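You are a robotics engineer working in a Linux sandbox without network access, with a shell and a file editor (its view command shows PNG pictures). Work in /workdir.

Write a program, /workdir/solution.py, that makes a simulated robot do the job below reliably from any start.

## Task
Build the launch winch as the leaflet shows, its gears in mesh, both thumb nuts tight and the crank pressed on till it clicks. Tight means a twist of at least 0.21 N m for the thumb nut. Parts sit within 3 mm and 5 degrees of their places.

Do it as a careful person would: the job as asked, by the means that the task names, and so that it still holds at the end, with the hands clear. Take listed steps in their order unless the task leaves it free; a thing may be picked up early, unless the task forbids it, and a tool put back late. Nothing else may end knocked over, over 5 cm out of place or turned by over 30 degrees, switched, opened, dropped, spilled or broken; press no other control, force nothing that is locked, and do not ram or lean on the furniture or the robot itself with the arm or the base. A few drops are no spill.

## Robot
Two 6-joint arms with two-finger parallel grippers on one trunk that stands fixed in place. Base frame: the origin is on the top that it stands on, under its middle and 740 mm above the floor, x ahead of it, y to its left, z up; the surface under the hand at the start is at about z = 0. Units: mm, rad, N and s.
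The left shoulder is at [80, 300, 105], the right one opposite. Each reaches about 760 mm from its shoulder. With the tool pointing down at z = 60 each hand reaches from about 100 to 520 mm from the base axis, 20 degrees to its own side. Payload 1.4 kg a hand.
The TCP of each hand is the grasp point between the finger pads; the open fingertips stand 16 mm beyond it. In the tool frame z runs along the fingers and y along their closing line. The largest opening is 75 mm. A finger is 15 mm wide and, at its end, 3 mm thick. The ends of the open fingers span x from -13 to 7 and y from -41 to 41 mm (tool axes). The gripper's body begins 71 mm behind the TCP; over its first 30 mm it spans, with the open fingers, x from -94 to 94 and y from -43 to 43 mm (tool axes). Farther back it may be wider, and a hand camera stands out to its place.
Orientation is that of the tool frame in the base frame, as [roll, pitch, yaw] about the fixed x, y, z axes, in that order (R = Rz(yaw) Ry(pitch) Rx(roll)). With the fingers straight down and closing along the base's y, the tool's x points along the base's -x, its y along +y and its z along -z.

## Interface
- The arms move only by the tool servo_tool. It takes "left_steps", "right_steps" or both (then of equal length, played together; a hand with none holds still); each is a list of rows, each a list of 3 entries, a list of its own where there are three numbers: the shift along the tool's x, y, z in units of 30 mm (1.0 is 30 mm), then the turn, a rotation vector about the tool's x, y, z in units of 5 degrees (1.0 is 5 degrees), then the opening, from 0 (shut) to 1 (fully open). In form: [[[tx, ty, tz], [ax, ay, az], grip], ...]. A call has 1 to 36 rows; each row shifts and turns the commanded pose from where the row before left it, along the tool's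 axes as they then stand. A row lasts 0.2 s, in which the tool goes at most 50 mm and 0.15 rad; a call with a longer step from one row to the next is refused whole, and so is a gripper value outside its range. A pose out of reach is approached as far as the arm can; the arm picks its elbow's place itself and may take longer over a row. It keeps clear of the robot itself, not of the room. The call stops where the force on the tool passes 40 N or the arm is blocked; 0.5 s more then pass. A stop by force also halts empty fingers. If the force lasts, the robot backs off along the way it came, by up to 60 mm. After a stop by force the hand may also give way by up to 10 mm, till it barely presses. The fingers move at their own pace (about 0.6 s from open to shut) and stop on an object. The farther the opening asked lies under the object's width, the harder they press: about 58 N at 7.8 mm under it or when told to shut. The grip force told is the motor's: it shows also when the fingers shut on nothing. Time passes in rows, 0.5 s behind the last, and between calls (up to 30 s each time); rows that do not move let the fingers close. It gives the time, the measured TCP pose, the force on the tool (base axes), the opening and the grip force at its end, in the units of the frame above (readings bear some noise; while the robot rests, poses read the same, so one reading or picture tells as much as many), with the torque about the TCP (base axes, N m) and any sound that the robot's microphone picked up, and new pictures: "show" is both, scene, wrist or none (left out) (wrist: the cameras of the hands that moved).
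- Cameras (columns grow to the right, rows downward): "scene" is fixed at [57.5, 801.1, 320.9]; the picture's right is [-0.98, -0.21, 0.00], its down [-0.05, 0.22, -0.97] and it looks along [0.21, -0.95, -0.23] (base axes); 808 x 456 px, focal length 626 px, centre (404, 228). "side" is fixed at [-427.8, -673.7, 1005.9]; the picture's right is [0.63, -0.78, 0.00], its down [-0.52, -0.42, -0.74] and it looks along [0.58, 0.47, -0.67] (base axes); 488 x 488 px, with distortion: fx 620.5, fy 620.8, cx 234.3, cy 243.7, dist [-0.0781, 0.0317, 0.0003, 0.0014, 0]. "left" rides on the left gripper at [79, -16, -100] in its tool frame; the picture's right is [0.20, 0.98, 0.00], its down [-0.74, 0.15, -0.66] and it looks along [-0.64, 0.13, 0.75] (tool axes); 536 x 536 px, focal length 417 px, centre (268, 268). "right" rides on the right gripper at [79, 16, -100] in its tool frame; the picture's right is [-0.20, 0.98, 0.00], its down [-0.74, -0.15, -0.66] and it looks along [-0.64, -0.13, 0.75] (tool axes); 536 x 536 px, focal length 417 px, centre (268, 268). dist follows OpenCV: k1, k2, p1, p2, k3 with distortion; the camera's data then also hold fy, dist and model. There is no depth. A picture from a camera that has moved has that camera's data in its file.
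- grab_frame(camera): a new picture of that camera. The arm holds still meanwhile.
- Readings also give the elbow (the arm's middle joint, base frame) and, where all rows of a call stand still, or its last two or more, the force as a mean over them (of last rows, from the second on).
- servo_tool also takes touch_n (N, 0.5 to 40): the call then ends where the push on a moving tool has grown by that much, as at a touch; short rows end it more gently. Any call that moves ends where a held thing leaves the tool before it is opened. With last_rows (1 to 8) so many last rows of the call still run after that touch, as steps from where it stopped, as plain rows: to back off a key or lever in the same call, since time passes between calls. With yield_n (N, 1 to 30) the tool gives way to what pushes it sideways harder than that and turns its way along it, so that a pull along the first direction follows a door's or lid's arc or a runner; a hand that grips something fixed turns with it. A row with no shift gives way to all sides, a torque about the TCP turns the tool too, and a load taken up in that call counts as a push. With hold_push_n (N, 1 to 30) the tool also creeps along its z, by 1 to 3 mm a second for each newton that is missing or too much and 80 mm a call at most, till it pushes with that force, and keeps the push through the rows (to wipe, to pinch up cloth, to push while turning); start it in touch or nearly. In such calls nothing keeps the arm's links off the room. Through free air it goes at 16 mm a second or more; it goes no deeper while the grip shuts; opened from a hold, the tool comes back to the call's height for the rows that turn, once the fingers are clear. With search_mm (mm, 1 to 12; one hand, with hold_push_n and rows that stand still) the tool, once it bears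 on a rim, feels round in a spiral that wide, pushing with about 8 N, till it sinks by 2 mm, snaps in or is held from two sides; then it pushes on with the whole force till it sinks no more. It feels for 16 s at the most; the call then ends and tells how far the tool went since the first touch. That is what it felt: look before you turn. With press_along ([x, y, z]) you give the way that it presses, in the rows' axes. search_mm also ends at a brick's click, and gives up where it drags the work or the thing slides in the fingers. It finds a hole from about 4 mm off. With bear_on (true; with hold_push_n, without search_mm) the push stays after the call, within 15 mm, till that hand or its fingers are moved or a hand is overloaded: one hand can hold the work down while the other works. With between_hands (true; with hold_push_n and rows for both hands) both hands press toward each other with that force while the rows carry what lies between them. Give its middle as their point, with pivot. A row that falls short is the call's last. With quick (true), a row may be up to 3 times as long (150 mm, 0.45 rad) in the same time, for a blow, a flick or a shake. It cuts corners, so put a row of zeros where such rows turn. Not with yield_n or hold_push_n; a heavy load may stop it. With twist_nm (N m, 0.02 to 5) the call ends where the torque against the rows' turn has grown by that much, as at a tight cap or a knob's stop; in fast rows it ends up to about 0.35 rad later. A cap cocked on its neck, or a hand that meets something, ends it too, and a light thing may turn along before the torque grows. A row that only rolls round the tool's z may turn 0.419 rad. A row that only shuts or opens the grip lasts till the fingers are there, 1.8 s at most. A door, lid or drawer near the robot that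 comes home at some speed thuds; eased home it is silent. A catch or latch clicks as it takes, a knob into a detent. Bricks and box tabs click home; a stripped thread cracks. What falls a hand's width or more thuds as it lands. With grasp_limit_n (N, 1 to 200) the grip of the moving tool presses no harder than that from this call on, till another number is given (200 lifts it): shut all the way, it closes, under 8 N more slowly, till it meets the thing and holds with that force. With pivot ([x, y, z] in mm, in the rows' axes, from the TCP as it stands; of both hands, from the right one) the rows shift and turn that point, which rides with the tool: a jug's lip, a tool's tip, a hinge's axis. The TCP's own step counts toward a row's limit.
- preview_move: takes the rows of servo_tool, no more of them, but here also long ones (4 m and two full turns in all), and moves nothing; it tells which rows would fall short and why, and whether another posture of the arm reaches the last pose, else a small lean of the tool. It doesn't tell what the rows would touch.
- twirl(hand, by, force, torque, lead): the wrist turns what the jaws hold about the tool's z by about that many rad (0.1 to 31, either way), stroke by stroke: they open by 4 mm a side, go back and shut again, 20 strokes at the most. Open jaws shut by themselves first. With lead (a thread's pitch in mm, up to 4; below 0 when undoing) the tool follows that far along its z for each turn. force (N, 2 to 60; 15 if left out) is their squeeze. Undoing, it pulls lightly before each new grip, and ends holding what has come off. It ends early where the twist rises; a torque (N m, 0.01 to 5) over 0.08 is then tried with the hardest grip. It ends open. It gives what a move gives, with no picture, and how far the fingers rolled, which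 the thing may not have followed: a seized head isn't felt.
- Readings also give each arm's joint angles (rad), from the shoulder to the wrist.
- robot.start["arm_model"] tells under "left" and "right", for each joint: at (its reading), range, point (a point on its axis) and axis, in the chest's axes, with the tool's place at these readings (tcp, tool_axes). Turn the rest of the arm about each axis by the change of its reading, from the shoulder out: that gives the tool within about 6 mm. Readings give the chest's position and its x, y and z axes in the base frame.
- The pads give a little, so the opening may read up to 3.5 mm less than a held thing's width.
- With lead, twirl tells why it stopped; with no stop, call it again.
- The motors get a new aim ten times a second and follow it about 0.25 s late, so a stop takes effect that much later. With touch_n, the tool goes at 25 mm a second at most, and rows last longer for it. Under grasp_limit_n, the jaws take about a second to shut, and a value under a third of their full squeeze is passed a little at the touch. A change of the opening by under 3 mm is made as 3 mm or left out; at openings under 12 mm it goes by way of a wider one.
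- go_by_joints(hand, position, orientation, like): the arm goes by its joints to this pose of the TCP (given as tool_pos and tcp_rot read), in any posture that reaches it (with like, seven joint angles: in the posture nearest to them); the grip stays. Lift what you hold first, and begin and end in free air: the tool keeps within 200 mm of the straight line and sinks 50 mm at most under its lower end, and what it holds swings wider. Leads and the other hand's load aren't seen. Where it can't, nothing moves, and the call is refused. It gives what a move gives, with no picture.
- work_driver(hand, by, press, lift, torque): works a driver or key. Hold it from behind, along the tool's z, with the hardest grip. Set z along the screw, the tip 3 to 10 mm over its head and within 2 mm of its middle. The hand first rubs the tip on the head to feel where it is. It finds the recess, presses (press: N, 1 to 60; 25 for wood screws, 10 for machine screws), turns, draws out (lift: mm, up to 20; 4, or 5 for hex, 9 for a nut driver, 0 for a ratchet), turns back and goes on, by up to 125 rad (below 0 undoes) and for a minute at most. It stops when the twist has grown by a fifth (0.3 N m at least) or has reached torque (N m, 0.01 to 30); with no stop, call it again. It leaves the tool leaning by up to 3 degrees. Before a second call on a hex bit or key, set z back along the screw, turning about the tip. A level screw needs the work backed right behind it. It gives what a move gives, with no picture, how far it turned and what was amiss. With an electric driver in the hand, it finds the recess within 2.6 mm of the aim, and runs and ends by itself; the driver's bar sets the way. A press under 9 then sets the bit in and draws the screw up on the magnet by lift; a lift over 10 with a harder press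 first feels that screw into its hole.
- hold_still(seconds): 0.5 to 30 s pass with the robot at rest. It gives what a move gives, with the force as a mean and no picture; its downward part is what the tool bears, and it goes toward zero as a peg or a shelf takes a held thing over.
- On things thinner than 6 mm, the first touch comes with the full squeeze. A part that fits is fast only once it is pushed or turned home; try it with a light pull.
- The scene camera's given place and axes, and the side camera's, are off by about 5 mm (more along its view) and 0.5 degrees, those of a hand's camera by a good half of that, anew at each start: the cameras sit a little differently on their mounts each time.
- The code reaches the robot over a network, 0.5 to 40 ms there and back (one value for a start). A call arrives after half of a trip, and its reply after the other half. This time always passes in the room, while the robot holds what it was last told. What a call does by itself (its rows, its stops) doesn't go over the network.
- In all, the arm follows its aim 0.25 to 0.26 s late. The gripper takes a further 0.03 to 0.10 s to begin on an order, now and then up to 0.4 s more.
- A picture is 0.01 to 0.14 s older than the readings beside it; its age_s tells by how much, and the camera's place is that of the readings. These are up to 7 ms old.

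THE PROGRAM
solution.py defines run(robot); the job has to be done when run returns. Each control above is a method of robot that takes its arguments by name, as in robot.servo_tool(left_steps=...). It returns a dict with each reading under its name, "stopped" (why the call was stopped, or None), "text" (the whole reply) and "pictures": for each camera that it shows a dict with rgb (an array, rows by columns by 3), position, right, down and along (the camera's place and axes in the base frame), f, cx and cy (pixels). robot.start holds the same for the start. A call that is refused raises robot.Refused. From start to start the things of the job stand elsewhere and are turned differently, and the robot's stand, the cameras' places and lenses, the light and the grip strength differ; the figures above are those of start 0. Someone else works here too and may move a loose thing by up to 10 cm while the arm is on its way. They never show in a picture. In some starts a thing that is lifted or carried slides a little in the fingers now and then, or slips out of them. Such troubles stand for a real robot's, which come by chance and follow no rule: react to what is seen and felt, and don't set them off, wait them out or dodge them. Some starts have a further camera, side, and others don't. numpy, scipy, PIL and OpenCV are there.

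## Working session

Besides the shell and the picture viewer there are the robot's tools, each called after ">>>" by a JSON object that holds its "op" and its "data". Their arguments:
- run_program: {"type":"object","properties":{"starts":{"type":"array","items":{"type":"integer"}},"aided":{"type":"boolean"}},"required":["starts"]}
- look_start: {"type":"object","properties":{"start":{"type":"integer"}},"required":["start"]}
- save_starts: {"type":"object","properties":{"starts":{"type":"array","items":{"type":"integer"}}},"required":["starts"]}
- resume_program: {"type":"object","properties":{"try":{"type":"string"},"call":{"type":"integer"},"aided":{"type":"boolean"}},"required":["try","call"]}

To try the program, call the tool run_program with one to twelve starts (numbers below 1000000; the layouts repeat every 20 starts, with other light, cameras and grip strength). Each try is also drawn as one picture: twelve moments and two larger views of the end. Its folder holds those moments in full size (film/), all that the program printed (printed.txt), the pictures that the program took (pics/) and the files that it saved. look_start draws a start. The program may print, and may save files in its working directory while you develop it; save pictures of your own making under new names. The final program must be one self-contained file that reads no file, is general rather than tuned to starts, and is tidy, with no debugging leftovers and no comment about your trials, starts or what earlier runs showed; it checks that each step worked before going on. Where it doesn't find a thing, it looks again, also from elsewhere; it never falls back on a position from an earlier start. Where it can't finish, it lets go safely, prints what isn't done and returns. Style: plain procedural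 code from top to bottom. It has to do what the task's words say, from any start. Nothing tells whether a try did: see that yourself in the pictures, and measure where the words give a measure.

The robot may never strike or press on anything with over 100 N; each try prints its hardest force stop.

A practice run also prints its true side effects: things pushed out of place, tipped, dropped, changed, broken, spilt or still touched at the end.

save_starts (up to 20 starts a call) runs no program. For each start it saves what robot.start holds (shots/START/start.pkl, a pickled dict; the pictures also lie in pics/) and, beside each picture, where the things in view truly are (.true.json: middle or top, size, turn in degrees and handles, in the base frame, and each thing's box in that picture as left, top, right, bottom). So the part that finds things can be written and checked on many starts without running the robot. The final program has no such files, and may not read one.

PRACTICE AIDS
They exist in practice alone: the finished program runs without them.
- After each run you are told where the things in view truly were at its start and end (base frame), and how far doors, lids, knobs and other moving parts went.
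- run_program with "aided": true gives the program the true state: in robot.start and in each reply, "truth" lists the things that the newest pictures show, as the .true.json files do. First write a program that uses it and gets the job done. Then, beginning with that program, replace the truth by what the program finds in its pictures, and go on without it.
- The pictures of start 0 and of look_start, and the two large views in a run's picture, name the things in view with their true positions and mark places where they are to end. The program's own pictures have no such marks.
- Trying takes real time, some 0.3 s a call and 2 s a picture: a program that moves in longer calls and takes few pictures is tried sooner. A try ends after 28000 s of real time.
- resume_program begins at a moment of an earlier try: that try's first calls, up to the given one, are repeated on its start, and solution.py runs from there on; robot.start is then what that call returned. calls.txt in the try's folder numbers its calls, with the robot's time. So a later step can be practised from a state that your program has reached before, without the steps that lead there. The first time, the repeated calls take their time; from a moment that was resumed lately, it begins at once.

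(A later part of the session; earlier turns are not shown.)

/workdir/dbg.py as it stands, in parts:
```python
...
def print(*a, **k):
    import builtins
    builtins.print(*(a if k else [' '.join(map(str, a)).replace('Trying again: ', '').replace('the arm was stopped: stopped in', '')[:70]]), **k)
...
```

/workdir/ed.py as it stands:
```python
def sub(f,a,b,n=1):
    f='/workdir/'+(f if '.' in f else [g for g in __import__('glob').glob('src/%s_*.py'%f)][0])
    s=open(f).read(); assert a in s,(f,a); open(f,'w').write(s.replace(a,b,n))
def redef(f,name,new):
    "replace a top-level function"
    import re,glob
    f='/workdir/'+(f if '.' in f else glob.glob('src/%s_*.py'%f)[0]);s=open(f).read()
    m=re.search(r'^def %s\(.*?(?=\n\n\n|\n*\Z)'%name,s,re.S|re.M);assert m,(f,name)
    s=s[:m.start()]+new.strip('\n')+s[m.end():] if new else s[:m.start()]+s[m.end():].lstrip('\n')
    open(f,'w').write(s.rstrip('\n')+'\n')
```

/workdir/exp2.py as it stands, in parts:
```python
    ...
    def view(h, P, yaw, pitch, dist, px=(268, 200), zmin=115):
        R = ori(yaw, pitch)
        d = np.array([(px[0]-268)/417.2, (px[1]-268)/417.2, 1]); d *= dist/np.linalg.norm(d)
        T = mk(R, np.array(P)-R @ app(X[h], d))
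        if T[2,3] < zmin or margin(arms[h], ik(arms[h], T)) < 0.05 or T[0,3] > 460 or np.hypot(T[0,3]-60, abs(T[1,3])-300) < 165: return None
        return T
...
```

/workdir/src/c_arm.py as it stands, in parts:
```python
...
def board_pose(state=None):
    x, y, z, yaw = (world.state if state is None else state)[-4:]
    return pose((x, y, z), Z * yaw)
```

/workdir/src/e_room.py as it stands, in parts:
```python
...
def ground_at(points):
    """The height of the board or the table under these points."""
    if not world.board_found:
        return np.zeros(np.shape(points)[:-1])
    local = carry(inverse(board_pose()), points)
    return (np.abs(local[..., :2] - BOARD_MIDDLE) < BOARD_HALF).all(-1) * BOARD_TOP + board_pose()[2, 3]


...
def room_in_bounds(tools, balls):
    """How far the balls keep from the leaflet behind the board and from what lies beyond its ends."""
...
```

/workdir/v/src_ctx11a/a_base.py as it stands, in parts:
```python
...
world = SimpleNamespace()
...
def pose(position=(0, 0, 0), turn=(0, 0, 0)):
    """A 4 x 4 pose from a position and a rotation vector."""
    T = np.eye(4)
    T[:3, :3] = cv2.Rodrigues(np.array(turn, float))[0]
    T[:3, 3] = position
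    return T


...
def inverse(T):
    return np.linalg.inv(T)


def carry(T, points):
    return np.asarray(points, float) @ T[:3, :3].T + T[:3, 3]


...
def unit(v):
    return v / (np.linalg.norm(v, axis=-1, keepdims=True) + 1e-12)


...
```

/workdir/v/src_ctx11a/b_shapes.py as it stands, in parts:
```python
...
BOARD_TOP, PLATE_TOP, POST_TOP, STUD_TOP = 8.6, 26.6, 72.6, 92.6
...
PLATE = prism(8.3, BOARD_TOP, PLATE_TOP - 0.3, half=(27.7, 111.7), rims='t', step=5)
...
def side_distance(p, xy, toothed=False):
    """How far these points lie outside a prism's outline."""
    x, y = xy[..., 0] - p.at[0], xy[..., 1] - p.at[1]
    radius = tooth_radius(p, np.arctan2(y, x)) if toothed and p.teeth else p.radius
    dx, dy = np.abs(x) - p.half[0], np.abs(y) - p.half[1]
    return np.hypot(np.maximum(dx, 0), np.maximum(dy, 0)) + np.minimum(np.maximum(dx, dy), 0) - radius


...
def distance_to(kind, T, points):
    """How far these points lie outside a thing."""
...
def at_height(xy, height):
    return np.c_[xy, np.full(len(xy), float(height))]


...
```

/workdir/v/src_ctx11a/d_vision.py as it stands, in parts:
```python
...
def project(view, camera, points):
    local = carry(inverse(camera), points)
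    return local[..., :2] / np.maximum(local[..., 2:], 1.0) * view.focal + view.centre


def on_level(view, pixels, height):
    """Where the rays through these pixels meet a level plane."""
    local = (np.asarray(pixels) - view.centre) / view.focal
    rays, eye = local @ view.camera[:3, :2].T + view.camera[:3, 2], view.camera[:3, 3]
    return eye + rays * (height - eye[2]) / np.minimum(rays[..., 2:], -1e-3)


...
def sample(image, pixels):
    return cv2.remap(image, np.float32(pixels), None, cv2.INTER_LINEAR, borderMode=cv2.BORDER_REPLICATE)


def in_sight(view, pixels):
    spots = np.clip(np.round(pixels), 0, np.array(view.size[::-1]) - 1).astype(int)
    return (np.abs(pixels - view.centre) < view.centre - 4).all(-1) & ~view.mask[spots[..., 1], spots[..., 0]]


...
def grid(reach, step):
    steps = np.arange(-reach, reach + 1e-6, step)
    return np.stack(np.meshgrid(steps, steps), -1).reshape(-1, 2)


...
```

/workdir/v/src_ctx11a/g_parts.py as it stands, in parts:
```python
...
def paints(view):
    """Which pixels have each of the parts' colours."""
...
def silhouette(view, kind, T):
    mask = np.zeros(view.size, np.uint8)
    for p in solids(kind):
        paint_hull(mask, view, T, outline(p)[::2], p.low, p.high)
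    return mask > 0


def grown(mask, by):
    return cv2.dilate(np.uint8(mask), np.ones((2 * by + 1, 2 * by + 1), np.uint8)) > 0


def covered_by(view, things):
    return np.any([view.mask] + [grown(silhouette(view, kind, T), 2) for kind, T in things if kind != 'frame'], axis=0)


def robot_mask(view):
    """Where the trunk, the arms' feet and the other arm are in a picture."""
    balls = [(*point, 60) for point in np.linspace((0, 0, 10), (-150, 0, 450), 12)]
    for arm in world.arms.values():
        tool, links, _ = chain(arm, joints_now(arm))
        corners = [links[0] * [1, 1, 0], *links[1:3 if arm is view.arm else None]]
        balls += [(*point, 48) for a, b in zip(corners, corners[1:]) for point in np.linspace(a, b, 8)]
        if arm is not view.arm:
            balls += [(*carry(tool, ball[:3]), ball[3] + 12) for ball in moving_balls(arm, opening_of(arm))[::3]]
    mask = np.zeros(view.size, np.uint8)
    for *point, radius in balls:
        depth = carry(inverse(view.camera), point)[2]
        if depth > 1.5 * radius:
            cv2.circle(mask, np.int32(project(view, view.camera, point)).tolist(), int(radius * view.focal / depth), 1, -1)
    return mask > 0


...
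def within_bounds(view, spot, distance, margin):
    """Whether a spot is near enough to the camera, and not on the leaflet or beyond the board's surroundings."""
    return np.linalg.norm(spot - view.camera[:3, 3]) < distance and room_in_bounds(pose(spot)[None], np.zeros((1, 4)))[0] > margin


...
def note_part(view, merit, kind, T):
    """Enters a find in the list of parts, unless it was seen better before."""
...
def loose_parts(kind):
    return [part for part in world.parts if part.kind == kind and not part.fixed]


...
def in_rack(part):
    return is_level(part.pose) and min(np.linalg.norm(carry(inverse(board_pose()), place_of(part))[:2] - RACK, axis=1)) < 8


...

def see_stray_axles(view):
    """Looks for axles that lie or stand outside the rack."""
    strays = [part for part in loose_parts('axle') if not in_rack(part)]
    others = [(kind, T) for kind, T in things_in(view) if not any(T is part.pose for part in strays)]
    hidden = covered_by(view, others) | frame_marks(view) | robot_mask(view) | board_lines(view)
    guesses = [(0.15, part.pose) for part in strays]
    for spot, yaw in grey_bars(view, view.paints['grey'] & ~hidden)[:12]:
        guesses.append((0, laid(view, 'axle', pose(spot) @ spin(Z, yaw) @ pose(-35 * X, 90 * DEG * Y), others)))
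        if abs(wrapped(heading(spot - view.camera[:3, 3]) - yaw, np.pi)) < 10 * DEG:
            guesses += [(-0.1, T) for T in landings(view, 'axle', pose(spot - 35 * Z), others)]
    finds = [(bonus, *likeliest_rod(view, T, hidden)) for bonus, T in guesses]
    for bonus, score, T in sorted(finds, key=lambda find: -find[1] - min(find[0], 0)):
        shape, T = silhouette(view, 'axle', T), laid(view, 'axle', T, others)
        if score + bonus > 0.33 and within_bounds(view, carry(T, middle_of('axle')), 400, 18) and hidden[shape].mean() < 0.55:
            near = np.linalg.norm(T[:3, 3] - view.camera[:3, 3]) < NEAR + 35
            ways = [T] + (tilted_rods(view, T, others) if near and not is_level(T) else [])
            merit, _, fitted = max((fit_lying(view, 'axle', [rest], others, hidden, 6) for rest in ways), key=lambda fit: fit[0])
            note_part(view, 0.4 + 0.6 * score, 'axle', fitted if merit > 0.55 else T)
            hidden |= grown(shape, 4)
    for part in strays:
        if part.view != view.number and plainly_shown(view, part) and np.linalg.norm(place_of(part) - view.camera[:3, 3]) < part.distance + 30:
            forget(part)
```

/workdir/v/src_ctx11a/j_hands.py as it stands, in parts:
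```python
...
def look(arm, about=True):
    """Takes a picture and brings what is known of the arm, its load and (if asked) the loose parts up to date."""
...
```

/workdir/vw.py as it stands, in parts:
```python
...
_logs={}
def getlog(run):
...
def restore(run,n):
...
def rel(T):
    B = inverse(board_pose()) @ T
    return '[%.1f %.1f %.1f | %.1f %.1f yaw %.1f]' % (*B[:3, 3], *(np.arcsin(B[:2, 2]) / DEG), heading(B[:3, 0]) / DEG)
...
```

```bash
cd /workdir && python3 - <<'E'
from ed import *
sub('g','''def see_stray_axles(view):''','''def standing_rods(view, hidden):
    """The poses at which the sides and the top of an axle that stands on its end show best."""
    eye = view.camera[:3, 3]
    spots = on_level(view, view.centre, 40) + at_height(grid(180, 1.5), 0).reshape(241, 241, 3)
    spots[..., 2] = ground_at(spots) + (PLATE_TOP - BOARD_TOP) * (side_distance(PLATE, carry(inverse(board_pose()), spots)) < -2)
    outward = unit((spots - eye) * [1, 1, 0])
    across, tones, free = np.cross(outward, Z), view.tones.mean(2), np.float32(view.paints['grey'] & ~hidden)

    def step(height, way):
        inner, outer = (project(view, view.camera, spots + height * Z + radius * way) for radius in (4.2, 6.0))
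        return (sample(tones, inner) - sample(tones, outer)) * sample(free, inner) * in_sight(view, outer)

    sides = [np.mean([np.clip(step(height, side * across), -1, 1) for height in range(8, 69, 10)], axis=0) for side in (1, -1)]
    top = np.mean([np.clip(step(69, np.cos(a) * outward + np.sin(a) * across), -1, 1) for a in np.arange(-2, 3) * 0.5], axis=0)
    score = np.float32(np.abs([*sides, top]).prod(0))
    peaks = np.argwhere((score == cv2.dilate(score, np.ones((9, 9)))) & (score > 0.02))
    return [pose(spots[tuple(peak)]) for peak in sorted(peaks, key=lambda peak: -score[tuple(peak)])[:5]]


def see_stray_axles(view):''')
sub('g','''    guesses = [(0.15, part.pose) for part in strays]
''','''    for T in standing_rods(view, covered_by(view, others) | robot_mask(view)):
        T, merit = stands_at(view, 'axle', T, others, 1.5)
        if merit > 0.72 and within_bounds(view, T[:3, 3], 330, 18) and distance_to('frame', board_pose(), carry(T, [30 * Z]))[0] > 4:
            note_part(view, merit, 'axle', T)
            hidden |= grown(silhouette(view, 'axle', T), 4)
    guesses = [(0.15, part.pose) for part in strays if part.view != view.number]
''')
sub('g','''        balls += [(*point, 48) for a, b''','''        balls += [(*(corners[0] + (x, y, 0)), 28) for x in (-18, 18) for y in range(-90, 91, 30)]
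        balls += [(*point, 48) for a, b''')
E
cat > t65.py <<'E'
from vw import *
import vw,re,time
_sa=stands_at;res=[]
def stands_at(view,kind,T,others,play=0.6):
    r=_sa(view,kind,T,others,play)
    if kind=='axle' and play==1.5: res.append((round(r[1],2),np.round(carry(inverse(board_pose()),r[0][:3,3])).tolist(),int(np.linalg.norm(r[0][:3,3]-view.camera[:3,3]))))
    return r
import dev; dev.stands_at=stands_at
for run in sys.argv[1:]:
    vw._logs.clear()
    _,log,marks=getlog(run)
    for e in log:
        if not e['snap']: continue
        w=pickle.loads(__import__('zlib').decompress(e['snap']))
        if 'axle' not in w['astray'] or any(a.held for a in w['arms'].values()): continue
        arm,e=restore(run,e['n']); res.clear(); t=time.time(); v=look(arm)
        print(run,e['n'],[r for r in res if r[0]>0.6],[(round(float(p.merit),2),rel(p.pose)) for p in loose_parts('axle') if p.view==v.number and not in_rack(p)],'%.1f'%(time.time()-t))
E
export OMP_NUM_THREADS=1; python3 t65.py 027_start110 | cut -c1-250
```

```text
027_start110 52 [] [(0.62, '[118.9 59.6 30.4 | -62.3 27.7 yaw 152.3]')] 4.9
027_start110 55 [] [] 3.1
027_start110 87 [] [] 1.9
027_start110 91 [] [] 1.9
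027_start110 121 [] [] 1.1
027_start110 125 [] [(0.65, '[47.7 29.4 31.7 | -8.2 81.8 yaw 98.2]')] 1.4
027_start110 127 [(np.float64(0.81), [65.0, 87.0, 8.0], 189)] [(0.81, '[64.5 86.7 8.5 | 0.2 0.4 yaw 0.4]')] 1.8
027_start110 134 [(np.float64(0.75), [66.0, 87.0, 8.0], 294)] [(0.75, '[65.6 86.6 7.6 | -0.0 -0.0 yaw 0.1]')] 1.2
027_start110 136 [] [] 1.8
027_start110 138 [(np.float64(0.64), [-3.0, -97.0, 26.0], 325)] [] 2.8
027_start110 140 [] [] 1.1
027_start110 142 [] [] 1.4
027_start110 144 [] [] 1.7
027_start110 146 [] [] 2.6
027_start110 148 [] [] 0.7
027_start110 152 [] [] 3.4
027_start110 154 [] [(0.69, '[-219.3 -254.2 5.2 | 12.1 77.9 yaw 77.9]')] 0.8
```

```bash
cd /workdir && python3 - <<'E'
from ed import *
redef('g','within_bounds','''
def within_bounds(view, spot, distance, margin):
    """Whether a spot is near enough to the camera, and not on the leaflet, on an arm's foot or beyond the board's surroundings."""
    return (np.linalg.norm(spot - view.camera[:3, 3]) < distance and room_in_bounds(pose(spot)[None], np.zeros((1, 4)))[0] > margin
            and all(np.linalg.norm((spot - arm.points[0])[:2]) > 60 for arm in world.arms.values()))
''')
E
export OMP_NUM_THREADS=1; (python3 t65.py 027_start93 023_start72 023_start73 023_start77 | grep -v "\[\] \[\]" | cut -c1-220 > v/o1.txt &  python3 t65.py 027_start99 023_start78 023_start86 023_start87 | grep -v "\[\] \[\]"| cut -c1-220 > v/o2.txt; wait); cat v/o1.txt v/o2.txt | sed 's/np.float64//g'
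```

```text
027_start93 83 [((0.63), [1.0, -100.0, 27.0], 353)] [] 2.1
027_start93 85 [((0.75), [-107.0, 112.0, 8.0], 347)] [(0.66, '[-51.4 103.0 13.8 | -80.8 9.2 yaw 172.2]')] 5.5
027_start93 119 [] [(0.67, '[-177.7 81.7 13.7 | 65.5 24.5 yaw 24.5]')] 1.7
027_start93 121 [] [(0.8, '[-176.6 84.1 13.7 | 67.2 22.8 yaw 22.8]')] 0.8
027_start93 134 [] [(0.85, '[-114.5 117.3 13.7 | -63.2 -26.8 yaw 26.8]'), (0.63, '[-235.0 158.7 5.2 | -22.8 67.2 yaw 112.8]')] 1.6
027_start93 147 [] [(0.85, '[-116.0 115.0 9.3 | -63.3 -26.6 yaw 29.2]'), (0.63, '[-235.0 158.7 5.2 | -22.8 67.2 yaw 112.8]')] 0.9
027_start93 149 [] [(0.66, '[-114.8 118.7 9.3 | -65.3 -24.6 yaw 27.2]')] 3.6
027_start93 151 [] [(0.87, '[-177.0 83.6 11.0 | 64.0 25.5 yaw 25.7]'), (0.63, '[-235.0 158.7 5.2 | -22.8 67.2 yaw 112.8]')] 1.0
023_start77 113 [] [(0.94, '[90.2 50.3 13.5 | -24.4 65.6 yaw -120.8]')] 1.8
023_start77 115 [] [(0.73, '[87.0 47.2 13.7 | -25.1 64.9 yaw 115.1]'), (0.62, '[180.2 -155.0 20.4 | 0.8 89.0 yaw 89.2]')] 1.2
023_start77 118 [] [(0.86, '[87.8 45.4 13.7 | -25.1 64.9 yaw 115.1]')] 1.3
023_start77 134 [] [(0.61, '[-25.0 -170.8 13.6 | 78.1 -11.8 yaw 56.5]'), (0.74, '[150.9 -154.4 39.1 | 0.9 89.1 yaw 89.1]')] 1.6
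023_start77 140 [] [(0.65, '[43.3 -185.4 13.8 | -78.1 11.9 yaw 167.8]')] 3.6
023_start77 142 [] [(0.67, '[43.5 -188.5 13.8 | -79.0 11.0 yaw 6.8]')] 5.6
023_start77 158 [] [(0.74, '[167.5 238.6 13.8 | -56.2 33.7 yaw 67.6]')] 2.7
023_start77 162 [] [(0.65, '[176.8 239.8 13.8 | -54.2 35.7 yaw 65.6]')] 2.1
023_start77 164 [] [(0.65, '[167.7 247.4 13.8 | -56.2 33.7 yaw 67.6]'), (0.62, '[175.1 230.4 13.7 | -57.2 32.8 yaw 147.2]')] 2.2
023_start77 166 [] [(0.66, '[169.0 233.8 13.4 | -55.9 34.1 yaw -37.2]')] 2.4
023_start77 175 [((0.63), [309.0, -138.0, 0.0], 307)] [] 2.5
023_start77 178 [] [(0.76, '[169.7 238.3 14.1 | -56.3 33.7 yaw 151.4]')] 2.4
023_start77 181 [] [(0.62, '[169.3 233.9 12.8 | -56.1 33.9 yaw -35.0]')] 2.4
023_start77 188 [] [(0.88, '[164.2 230.1 13.7 | -55.2 34.8 yaw 145.2]')] 2.9
023_start77 190 [] [(0.73, '[163.5 231.2 13.7 | -55.2 34.8 yaw 145.2]')] 1.6
023_start77 192 [] [(0.94, '[163.8 231.5 13.7 | -55.2 34.8 yaw 145.2]')] 4.5
023_start77 194 [] [(0.88, '[164.8 228.8 13.7 | -55.2 34.8 yaw 145.2]')] 4.9
023_start77 197 [] [(0.76, '[167.7 237.2 13.7 | -55.2 34.8 yaw 145.2]')] 2.3
023_start77 214 [] [(0.61, '[47.5 -187.8 13.6 | -78.7 11.3 yaw -102.6]')] 2.7
023_start77 217 [] [(0.66, '[43.7 -185.0 13.6 | -78.7 11.3 yaw -102.6]')] 2.7
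023_start77 236 [] [(0.62, '[-19.2 -167.3 15.7 | 77.3 -12.5 yaw 89.8]')] 1.1
023_start77 239 [] [(0.65, '[-18.6 -167.5 16.1 | 77.4 -12.5 yaw 87.0]')] 4.3
023_start77 267 [] [(0.83, '[-9.9 -208.0 13.7 | 45.1 44.9 yaw 44.9]')] 1.8
023_start77 270 [] [(0.71, '[-8.4 -211.4 13.7 | 45.1 44.9 yaw 44.9]')] 1.4
023_start77 283 [] [(0.65, '[-8.4 -211.8 13.7 | 45.1 44.9 yaw 44.9]')] 1.3
023_start77 285 [((0.64), [256.0, -39.0, 1.0], 470)] [(0.91, '[-11.1 -208.7 13.7 | 45.1 44.9 yaw 44.9]')] 1.9
023_start77 287 [] [(0.79, '[-7.9 -217.5 14.0 | 45.8 44.2 yaw 46.1]')] 2.0
023_start77 289 [] [(0.79, '[-7.9 -217.5 14.0 | 45.8 44.2 yaw 46.1]')] 3.1
023_start77 291 [((0.62), [-7.0, -464.0, -1.0], 446)] [(0.79, '[-7.9 -217.5 14.0 | 45.8 44.2 yaw 46.1]')] 3.0
023_start77 294 [] [(0.7, '[-9.1 -207.4 13.7 | 45.8 44.2 yaw 46.1]')] 1.4
027_start99 81 [((0.89), [-31.0, 211.0, 9.0], 303)] [(0.89, '[-31.4 211.1 9.0 | -0.1 0.5 yaw 0.5]')] 2.1
027_start99 83 [((0.92), [-31.0, 212.0, 9.0], 302)] [(0.92, '[-31.5 212.0 8.6 | -0.1 0.0 yaw 0.4]')] 3.2
027_start99 93 [((0.92), [-32.0, 212.0, 8.0], 185)] [(0.92, '[-31.8 211.7 8.4 | 0.3 0.1 yaw 0.5]')] 2.8
027_start99 134 [((0.87), [-32.0, 212.0, 9.0], 304)] [(0.87, '[-31.6 211.8 8.6 | -0.0 0.2 yaw 0.7]')] 1.9
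027_start99 145 [((0.68), [-31.0, 213.0, 9.0], 240)] [] 4.0
027_start99 155 [((0.66), [-4.0, 106.0, 27.0], 349)] [(0.61, '[-54.2 196.8 26.7 | 55.3 34.7 yaw 34.7]')] 2.6
027_start99 157 [] [(0.71, '[-22.4 209.5 7.2 | 0.0 0.0 yaw -11.4]')] 3.2
027_start99 160 [((0.9), [-31.0, 211.0, 8.0], 192)] [(0.9, '[-31.1 211.3 7.9 | 0.3 0.0 yaw 0.6]')] 2.6
027_start99 173 [] [(0.78, '[57.0 121.8 13.7 | 88.7 1.0 yaw 0.7]')] 1.3
027_start99 175 [] [(0.83, '[56.3 128.1 13.7 | 88.6 -1.0 yaw -1.3]')] 2.0
027_start99 178 [] [(0.72, '[56.4 119.1 14.0 | 88.7 -1.3 yaw 0.7]')] 5.2
023_start78 80 [] [(0.76, '[-18.9 -31.0 32.1 | 48.8 41.2 yaw -132.3]')] 2.4
023_start78 83 [] [(0.75, '[-16.6 -27.6 32.3 | 48.8 41.2 yaw -132.3]'), (0.71, '[49.0 -47.2 13.7 | -5.7 84.3 yaw 95.7]')] 1.3
023_start87 80 [] [(0.64, '[80.1 -7.9 13.6 | -23.2 66.8 yaw -67.0]')] 3.5
023_start87 107 [((0.61), [0.0, -99.0, 27.0], 220)] [(0.74, '[83.2 -11.9 13.7 | -24.6 65.4 yaw 114.6]')] 4.0
023_start87 111 [] [(0.75, '[80.1 -5.7 12.7 | -31.6 57.3 yaw 116.6]'), (0.62, '[28.0 33.0 31.7 | -24.6 65.4 yaw 114.6]')] 2.4
023_start87 114 [] [(0.86, '[81.7 -4.4 12.6 | -24.1 65.8 yaw -65.8]'), (0.56, '[33.9 29.9 31.7 | -24.6 65.4 yaw 114.6]'), (0.66, '[27.0 -39.5 31.7 | -22.6 67.4 yaw 112.6]')] 6.6
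023_start87 116 [] [(0.93, '[79.9 -3.9 15.5 | -24.1 65.8 yaw -65.8]'), (0.64, '[26.7 -41.4 31.7 | -22.6 67.4 yaw 112.6]')] 2.6
023_start87 133 [] [(0.74, '[43.3 -195.5 13.5 | -60.2 29.8 yaw 148.7]')] 3.1
023_start87 136 [] [(0.53, '[55.8 -204.7 13.7 | -48.2 41.8 yaw 136.7]')] 3.1
023_start87 142 [] [(0.52, '[23.6 -34.1 31.7 | -22.6 67.4 yaw 112.6]'), (0.54, '[80.7 -207.1 20.6 | -60.2 29.8 yaw 148.7]')] 1.8
023_start87 163 [] [(0.89, '[45.0 -191.1 14.8 | -60.3 29.7 yaw 147.1]'), (0.52, '[71.6 -211.0 20.1 | -62.2 27.8 yaw 150.7]')] 1.9
023_start87 166 [] [(0.75, '[43.5 -195.6 12.9 | -59.7 30.0 yaw 147.6]')] 1.4
023_start87 182 [] [(0.65, '[-10.7 156.5 13.5 | 47.9 42.1 yaw 42.7]')] 1.8
023_start87 186 [] [(0.77, '[-11.3 157.0 13.2 | 48.1 41.9 yaw -138.0]')] 2.1
```

```bash
cd /workdir && n=$(grep "DROP bridge" runs/027_start99/trace.txt | head -1 | sed 's/#\([0-9]*\).*/\1/'); ./tf 027_start99 $n 330 | grep -v "look\|None$\|MARK" | cut -c1-120 | head -50; echo; n=$(grep "DROP green" runs/027_start99/trace.txt | head -1 | sed 's/#\([0-9]*\).*/\1/'); ./tf 027_start99 $n 130 | grep -v "look\|None$" | cut -c1-120 | head -16; for r in 93 107; do grep -B6 "cannot be taken" runs/027_start$r/trace.txt | grep "locate\|cannot" | cut -c1-120 | uniq; done
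```

```text
#635    HEARD heard: thud
#635 DROP bridge [11.2 0.7 124.9 | 0.3 -0.5 yaw 0.4] row 5 of 9
#635   ! bring the arm was stopped: DROP bridge
#643 locate bridge 0.90 d204 [52.7 8.3 7.5 | 0.9 -0.1 yaw 1.5]
#643 best_shove bridge [52.7 8.3 7.5 | 0.9 -0.1 yaw 1.5] right [41.1 136.4 25.0 | 7.7 2.1 yaw -164.5] [ 0.5  -0.87  0.  
#657 locate bridge 0.71 d157 [57.0 -118.8 9.0 | 0.1 0.0 yaw -178.5]
#657 plan bridge [57.0 -118.8 9.0 | 0.1 0.0 yaw -178.5] right cost 3.9 lean 8
#657 relay ('right', '3.9', '[123.0 -0.0 18.1 | 0.0 0.0 yaw 0.0]')
#660   ! pick_up the bridge is not where it was
#667 locate bridge 0.98 d304 [53.4 7.8 7.5 | -0.0 -0.1 yaw 1.7]
#671 locate bridge 0.96 d252 [55.0 7.3 7.2 | 0.0 -0.1 yaw 1.2]
#673 locate bridge 0.94 d190 [53.0 8.8 8.0 | 0.2 0.1 yaw 1.7]
#673 best_shove bridge [53.0 8.8 8.0 | 0.2 0.1 yaw 1.7] right [40.9 136.9 25.6 | 7.7 2.1 yaw -164.7] [ 0.5  -0.87  0.  ]
#687 locate bridge 0.61 d150 [56.9 -113.1 9.1 | 0.2 -0.1 yaw 1.5]
#687 plan bridge [56.9 -113.1 9.1 | 0.2 -0.1 yaw 1.5] right cost 3.9 lean 8
#687 relay ('right', '3.9', '[123.0 0.0 18.1 | 0.0 0.0 yaw -0.0]')
#690   ! pick_up the bridge is not where it was
#697 locate bridge 0.98 d304 [53.2 7.5 7.5 | -0.0 -0.1 yaw 1.7]
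#699 locate bridge 0.94 d191 [52.7 9.7 7.6 | 0.2 0.1 yaw 1.9]
#699 best_shove bridge [52.7 9.7 7.6 | 0.2 0.1 yaw 1.9] right [35.9 135.2 25.3 | 7.7 2.1 yaw -164.5] [ 0.5  -0.87  0.  ]
#713 locate bridge 0.69 d171 [56.7 -117.5 8.3 | 0.8 0.8 yaw -178.1]
#713 plan bridge [56.7 -117.5 8.3 | 0.8 0.8 yaw -178.1] right cost 4.1 lean 7
#713 relay ('right', '4.1', '[123.0 -0.0 18.1 | 0.0 0.0 yaw 0.0]')
#716   ! pick_up the bridge is not where it was
#760 locate bridge 0.96 d259 [52.7 7.0 7.1 | 0.0 -0.1 yaw 1.5]
#762 locate bridge 0.94 d223 [52.8 8.9 7.7 | 0.2 -0.0 yaw 1.6]
#762 best_shove bridge [52.8 8.9 7.7 | 0.2 -0.0 yaw 1.6] right [36.6 134.5 25.6 | 7.7 2.1 yaw -164.6] [ 0.5  -0.87  0.  
#782 locate bridge 0.94 d251 [53.5 7.7 8.3 | 0.1 0.0 yaw 1.5]
#829 locate bridge 0.93 d277 [53.7 7.5 8.6 | 0.1 0.0 yaw 1.5]
#831 locate bridge 0.93 d190 [53.1 8.0 8.1 | 0.2 0.1 yaw 1.6]
#831 best_shove bridge [53.1 8.0 8.1 | 0.2 0.1 yaw 1.6] left [37.0 134.0 25.9 | 8.0 0.1 yaw -179.6] [ 0.5  -0.87  0.  ]
#848 locate bridge 0.58 d249 [66.8 144.0 14.9 | -0.0 0.0 yaw -3.8]
#852 locate bridge 0.59 d268 [63.4 95.0 7.6 | 0.0 -0.0 yaw 176.1]
#860 locate bridge 0.76 d330 [55.4 -19.3 7.8 | 0.1 0.3 yaw -4.0]
#868 locate bridge 0.79 d327 [55.4 -19.6 7.9 | 0.1 0.3 yaw -4.1]
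#876 locate bridge 0.75 d324 [55.4 -19.6 7.9 | 0.1 0.3 yaw -4.1]
#888 locate bridge 0.74 d329 [55.4 -19.5 7.8 | 0.1 0.3 yaw -4.0]
#896 locate bridge 0.70 d326 [55.5 -19.4 8.0 | 0.1 0.3 yaw -4.0]
#904 locate bridge 0.78 d330 [55.3 -19.4 7.9 | 0.1 0.3 yaw -4.1]
#908 locate bridge 0.62 d263 [63.4 95.4 7.6 | 0.0 -0.0 yaw 176.1]
#912 locate bridge 0.63 d265 [63.4 95.3 7.3 | 0.0 -0.0 yaw 176.2]
#924 locate bridge 0.78 d325 [55.4 -19.3 8.3 | 0.1 0.3 yaw -4.0]
#943 locate bridge 0.74 d323 [55.4 -19.5 8.1 | 0.1 0.3 yaw -4.0]
#949 locate bridge 0.93 d246 [55.1 -18.4 8.5 | 0.1 0.1 yaw -3.9]
#951 locate bridge 0.90 d225 [54.3 -17.8 7.8 | 0.2 -0.0 yaw -3.8]
#951 plan bridge [54.3 -17.8 7.8 | 0.2 -0.0 yaw -3.8] right cost 7.8 lean -8
#951 relay ('right', '7.8', '[123.0 0.0 18.1 | 0.0 0.0 yaw -0.0]')
#954 plan bridge [54.6 -17.5 8.6 | -0.0 0.1 yaw -3.9] right cost 5.8 lean 8
#956 plan bridge [54.9 -17.4 8.9 | -1.4 0.2 yaw -4.0] right cost 5.2 lean 8
#964 route low [61. 61. 61. 61.]

#437 DROP green gear [9.4 -14.0 109.3 | -0.1 0.1 yaw 33.2] row 12 of 16
#437   ! bring the arm was stopped: DROP green gear
#438 MARK recovered clock 924
#521   ! locate no green gear is to be found
#521 MARK recovered clock 1227
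#531 locate green gear 0.65 d172 [45.2 15.4 23.3 | 32.3 -0.8 yaw 114.9]
#531 plan green gear [45.2 15.4 23.3 | 32.3 -0.8 yaw 114.9] right cost 3.2 lean 8
#535 plan green gear [45.7 15.6 23.2 | 31.9 -0.6 yaw 115.2] right cost 2.4 lean 8
#543 MARK pick_up clock 1296
#543 route high [ 91. 130. 130. 142. 142. 142.]
#545 MARK bring clock 1300
#557 MARK engage clock 1314
#561 MARK slide_home clock 1321
#564 check green gear True 0.77 [0.1 -23.1 36.3 | 0.2 0.0 yaw 130.9]
#564 MARK set_in clock 1325
#564 MARK done clock 1325
#590   ! pick_up the nut cannot be taken as it lies
#590   ! set_in the nut cannot be taken as it lies
#590   ! do_step the nut cannot be taken as it lies
#619   ! pick_up the nut cannot be taken as it lies
#619   ! set_in the nut cannot be taken as it lies
#619   ! do_step the nut cannot be taken as it lies
#649   ! pick_up the nut cannot be taken as it lies
#649   ! set_in the nut cannot be taken as it lies
#649   ! do_step the nut cannot be taken as it lies
#691   ! pick_up the nut cannot be taken as it lies
#691   ! set_in the nut cannot be taken as it lies
#691   ! do_step the nut cannot be taken as it lies
```

```bash
cd /workdir && awk -F'[# ]' '$2>=643 && $2<=660' runs/027_start99/trace.txt | grep -v "plan\|! set_in\|! do_step" | cut -c1-200; export OMP_NUM_THREADS=1; python3 vw.py 027_start99 643,646,657,660,848,852 0 | cut -c1-200
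```

```text
#643 look r pic 215 reg slip [-0.47  0.21 -0.09] tool [72.5 -28.5 78.5 | -4.0 1.8 yaw -30.7] 8.8s
#643 locate bridge 0.90 d204 [52.7 8.3 7.5 | 0.9 -0.1 yaw 1.5]
#643 relay None 1.7s
#643 relay None 3.0s
#643 best_shove bridge [52.7 8.3 7.5 | 0.9 -0.1 yaw 1.5] right [41.1 136.4 25.0 | 7.7 2.1 yaw -164.5] [ 0.5  -0.87  0.  ]
#644   opening 0 F[0.8 1.2 0. ] w0.0
#645 follow r [41.1 136.4 65.0 | 7.7 2.1 yaw -164.5] miss 2.1 F[ 0.2 -0.4 -0.2] w0.0
#646 look r pic 216 reg slip [-1.25 -1.81 -0.54] tool [42.3 133.6 65.6 | 7.7 2.0 yaw -163.9] 1.5s
#647   feel 4 8  err [ 1.1  -0.21  3.01] 0.2deg  F[-0.3  0.4  0.8] w0.0
#648   feel 4 8  err [ 0.55  0.39 -0.74] 0.2deg  F[-1.6 -0.9  0.9] w0.0
#649   feel 4 8  err [1.2  0.47 0.22] 0.4deg  F[0.2 0.  0.2] w0.0
#650   feel 3 7 TOUCH(stopped in row 9 (right hand): the force on the tool changed) err [-19.07  33.01  -0.3 ] 2.9deg  F[-0.6 -0.6 -0.5] w0.0
#651   glide err [1.19 0.33 0.31] 0.4deg  F[-1.2 -2.2  0.1] w0.0
#655   opening 75.0 F[-0.2 -0.2 -0.5] w74.5
#656 follow r [84.1 -30.9 70.5 | -14.1 13.9 yaw -44.7] miss 2.3 F[ 1.1  0.6 -0.4] w74.5
#657 look r pic 217 reg slip [-0.3  -0.98 -0.72] tool [85.4 -30.7 71.7 | -13.1 13.6 yaw -45.3] 12.3s
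#657 MARK shove clock 1524
#657 locate bridge 0.71 d157 [57.0 -118.8 9.0 | 0.1 0.0 yaw -178.5]
#657 relay ('right', '3.9', '[123.0 -0.0 18.1 | 0.0 0.0 yaw 0.0]') 3.7s
#658   opening 56.0 F[1.1 0.3 0.1] w55.6
#659 follow r [58.3 -162.1 65.6 | 0.1 -8.0 yaw 91.6] miss 3.3 F[ 0.7 -0.4  0. ] w55.6
#660 look r pic 218 NOREG slip [-0.  0.  0.] tool [57.0 -163.1 65.3 | -0.5 -6.8 yaw 92.4] 1.2s
#660   ! pick_up the bridge is not where it was
643 True [('crank', np.float64(0.92), '[119.6 159.7 19.3 | -45.2 44.7 yaw -135.0]'), ('bridge', np.float64(0.9), '[52.7 8.3 7.5 | 0.9 -0.1 yaw 1.5]')]
646 True [('crank', np.float64(0.84), '[119.6 160.4 19.9 | -46.8 43.1 yaw -133.3]')]
657 True [('bridge', np.float64(0.71), '[57.0 -118.8 9.0 | 0.1 0.0 yaw -178.5]')]
660 False []
848 True [('bridge', np.float64(0.58), '[66.8 144.0 14.9 | -0.0 0.0 yaw -3.8]')]
852 True [('bridge', np.float64(0.59), '[63.4 95.0 7.6 | 0.0 -0.0 yaw 176.1]')]
```

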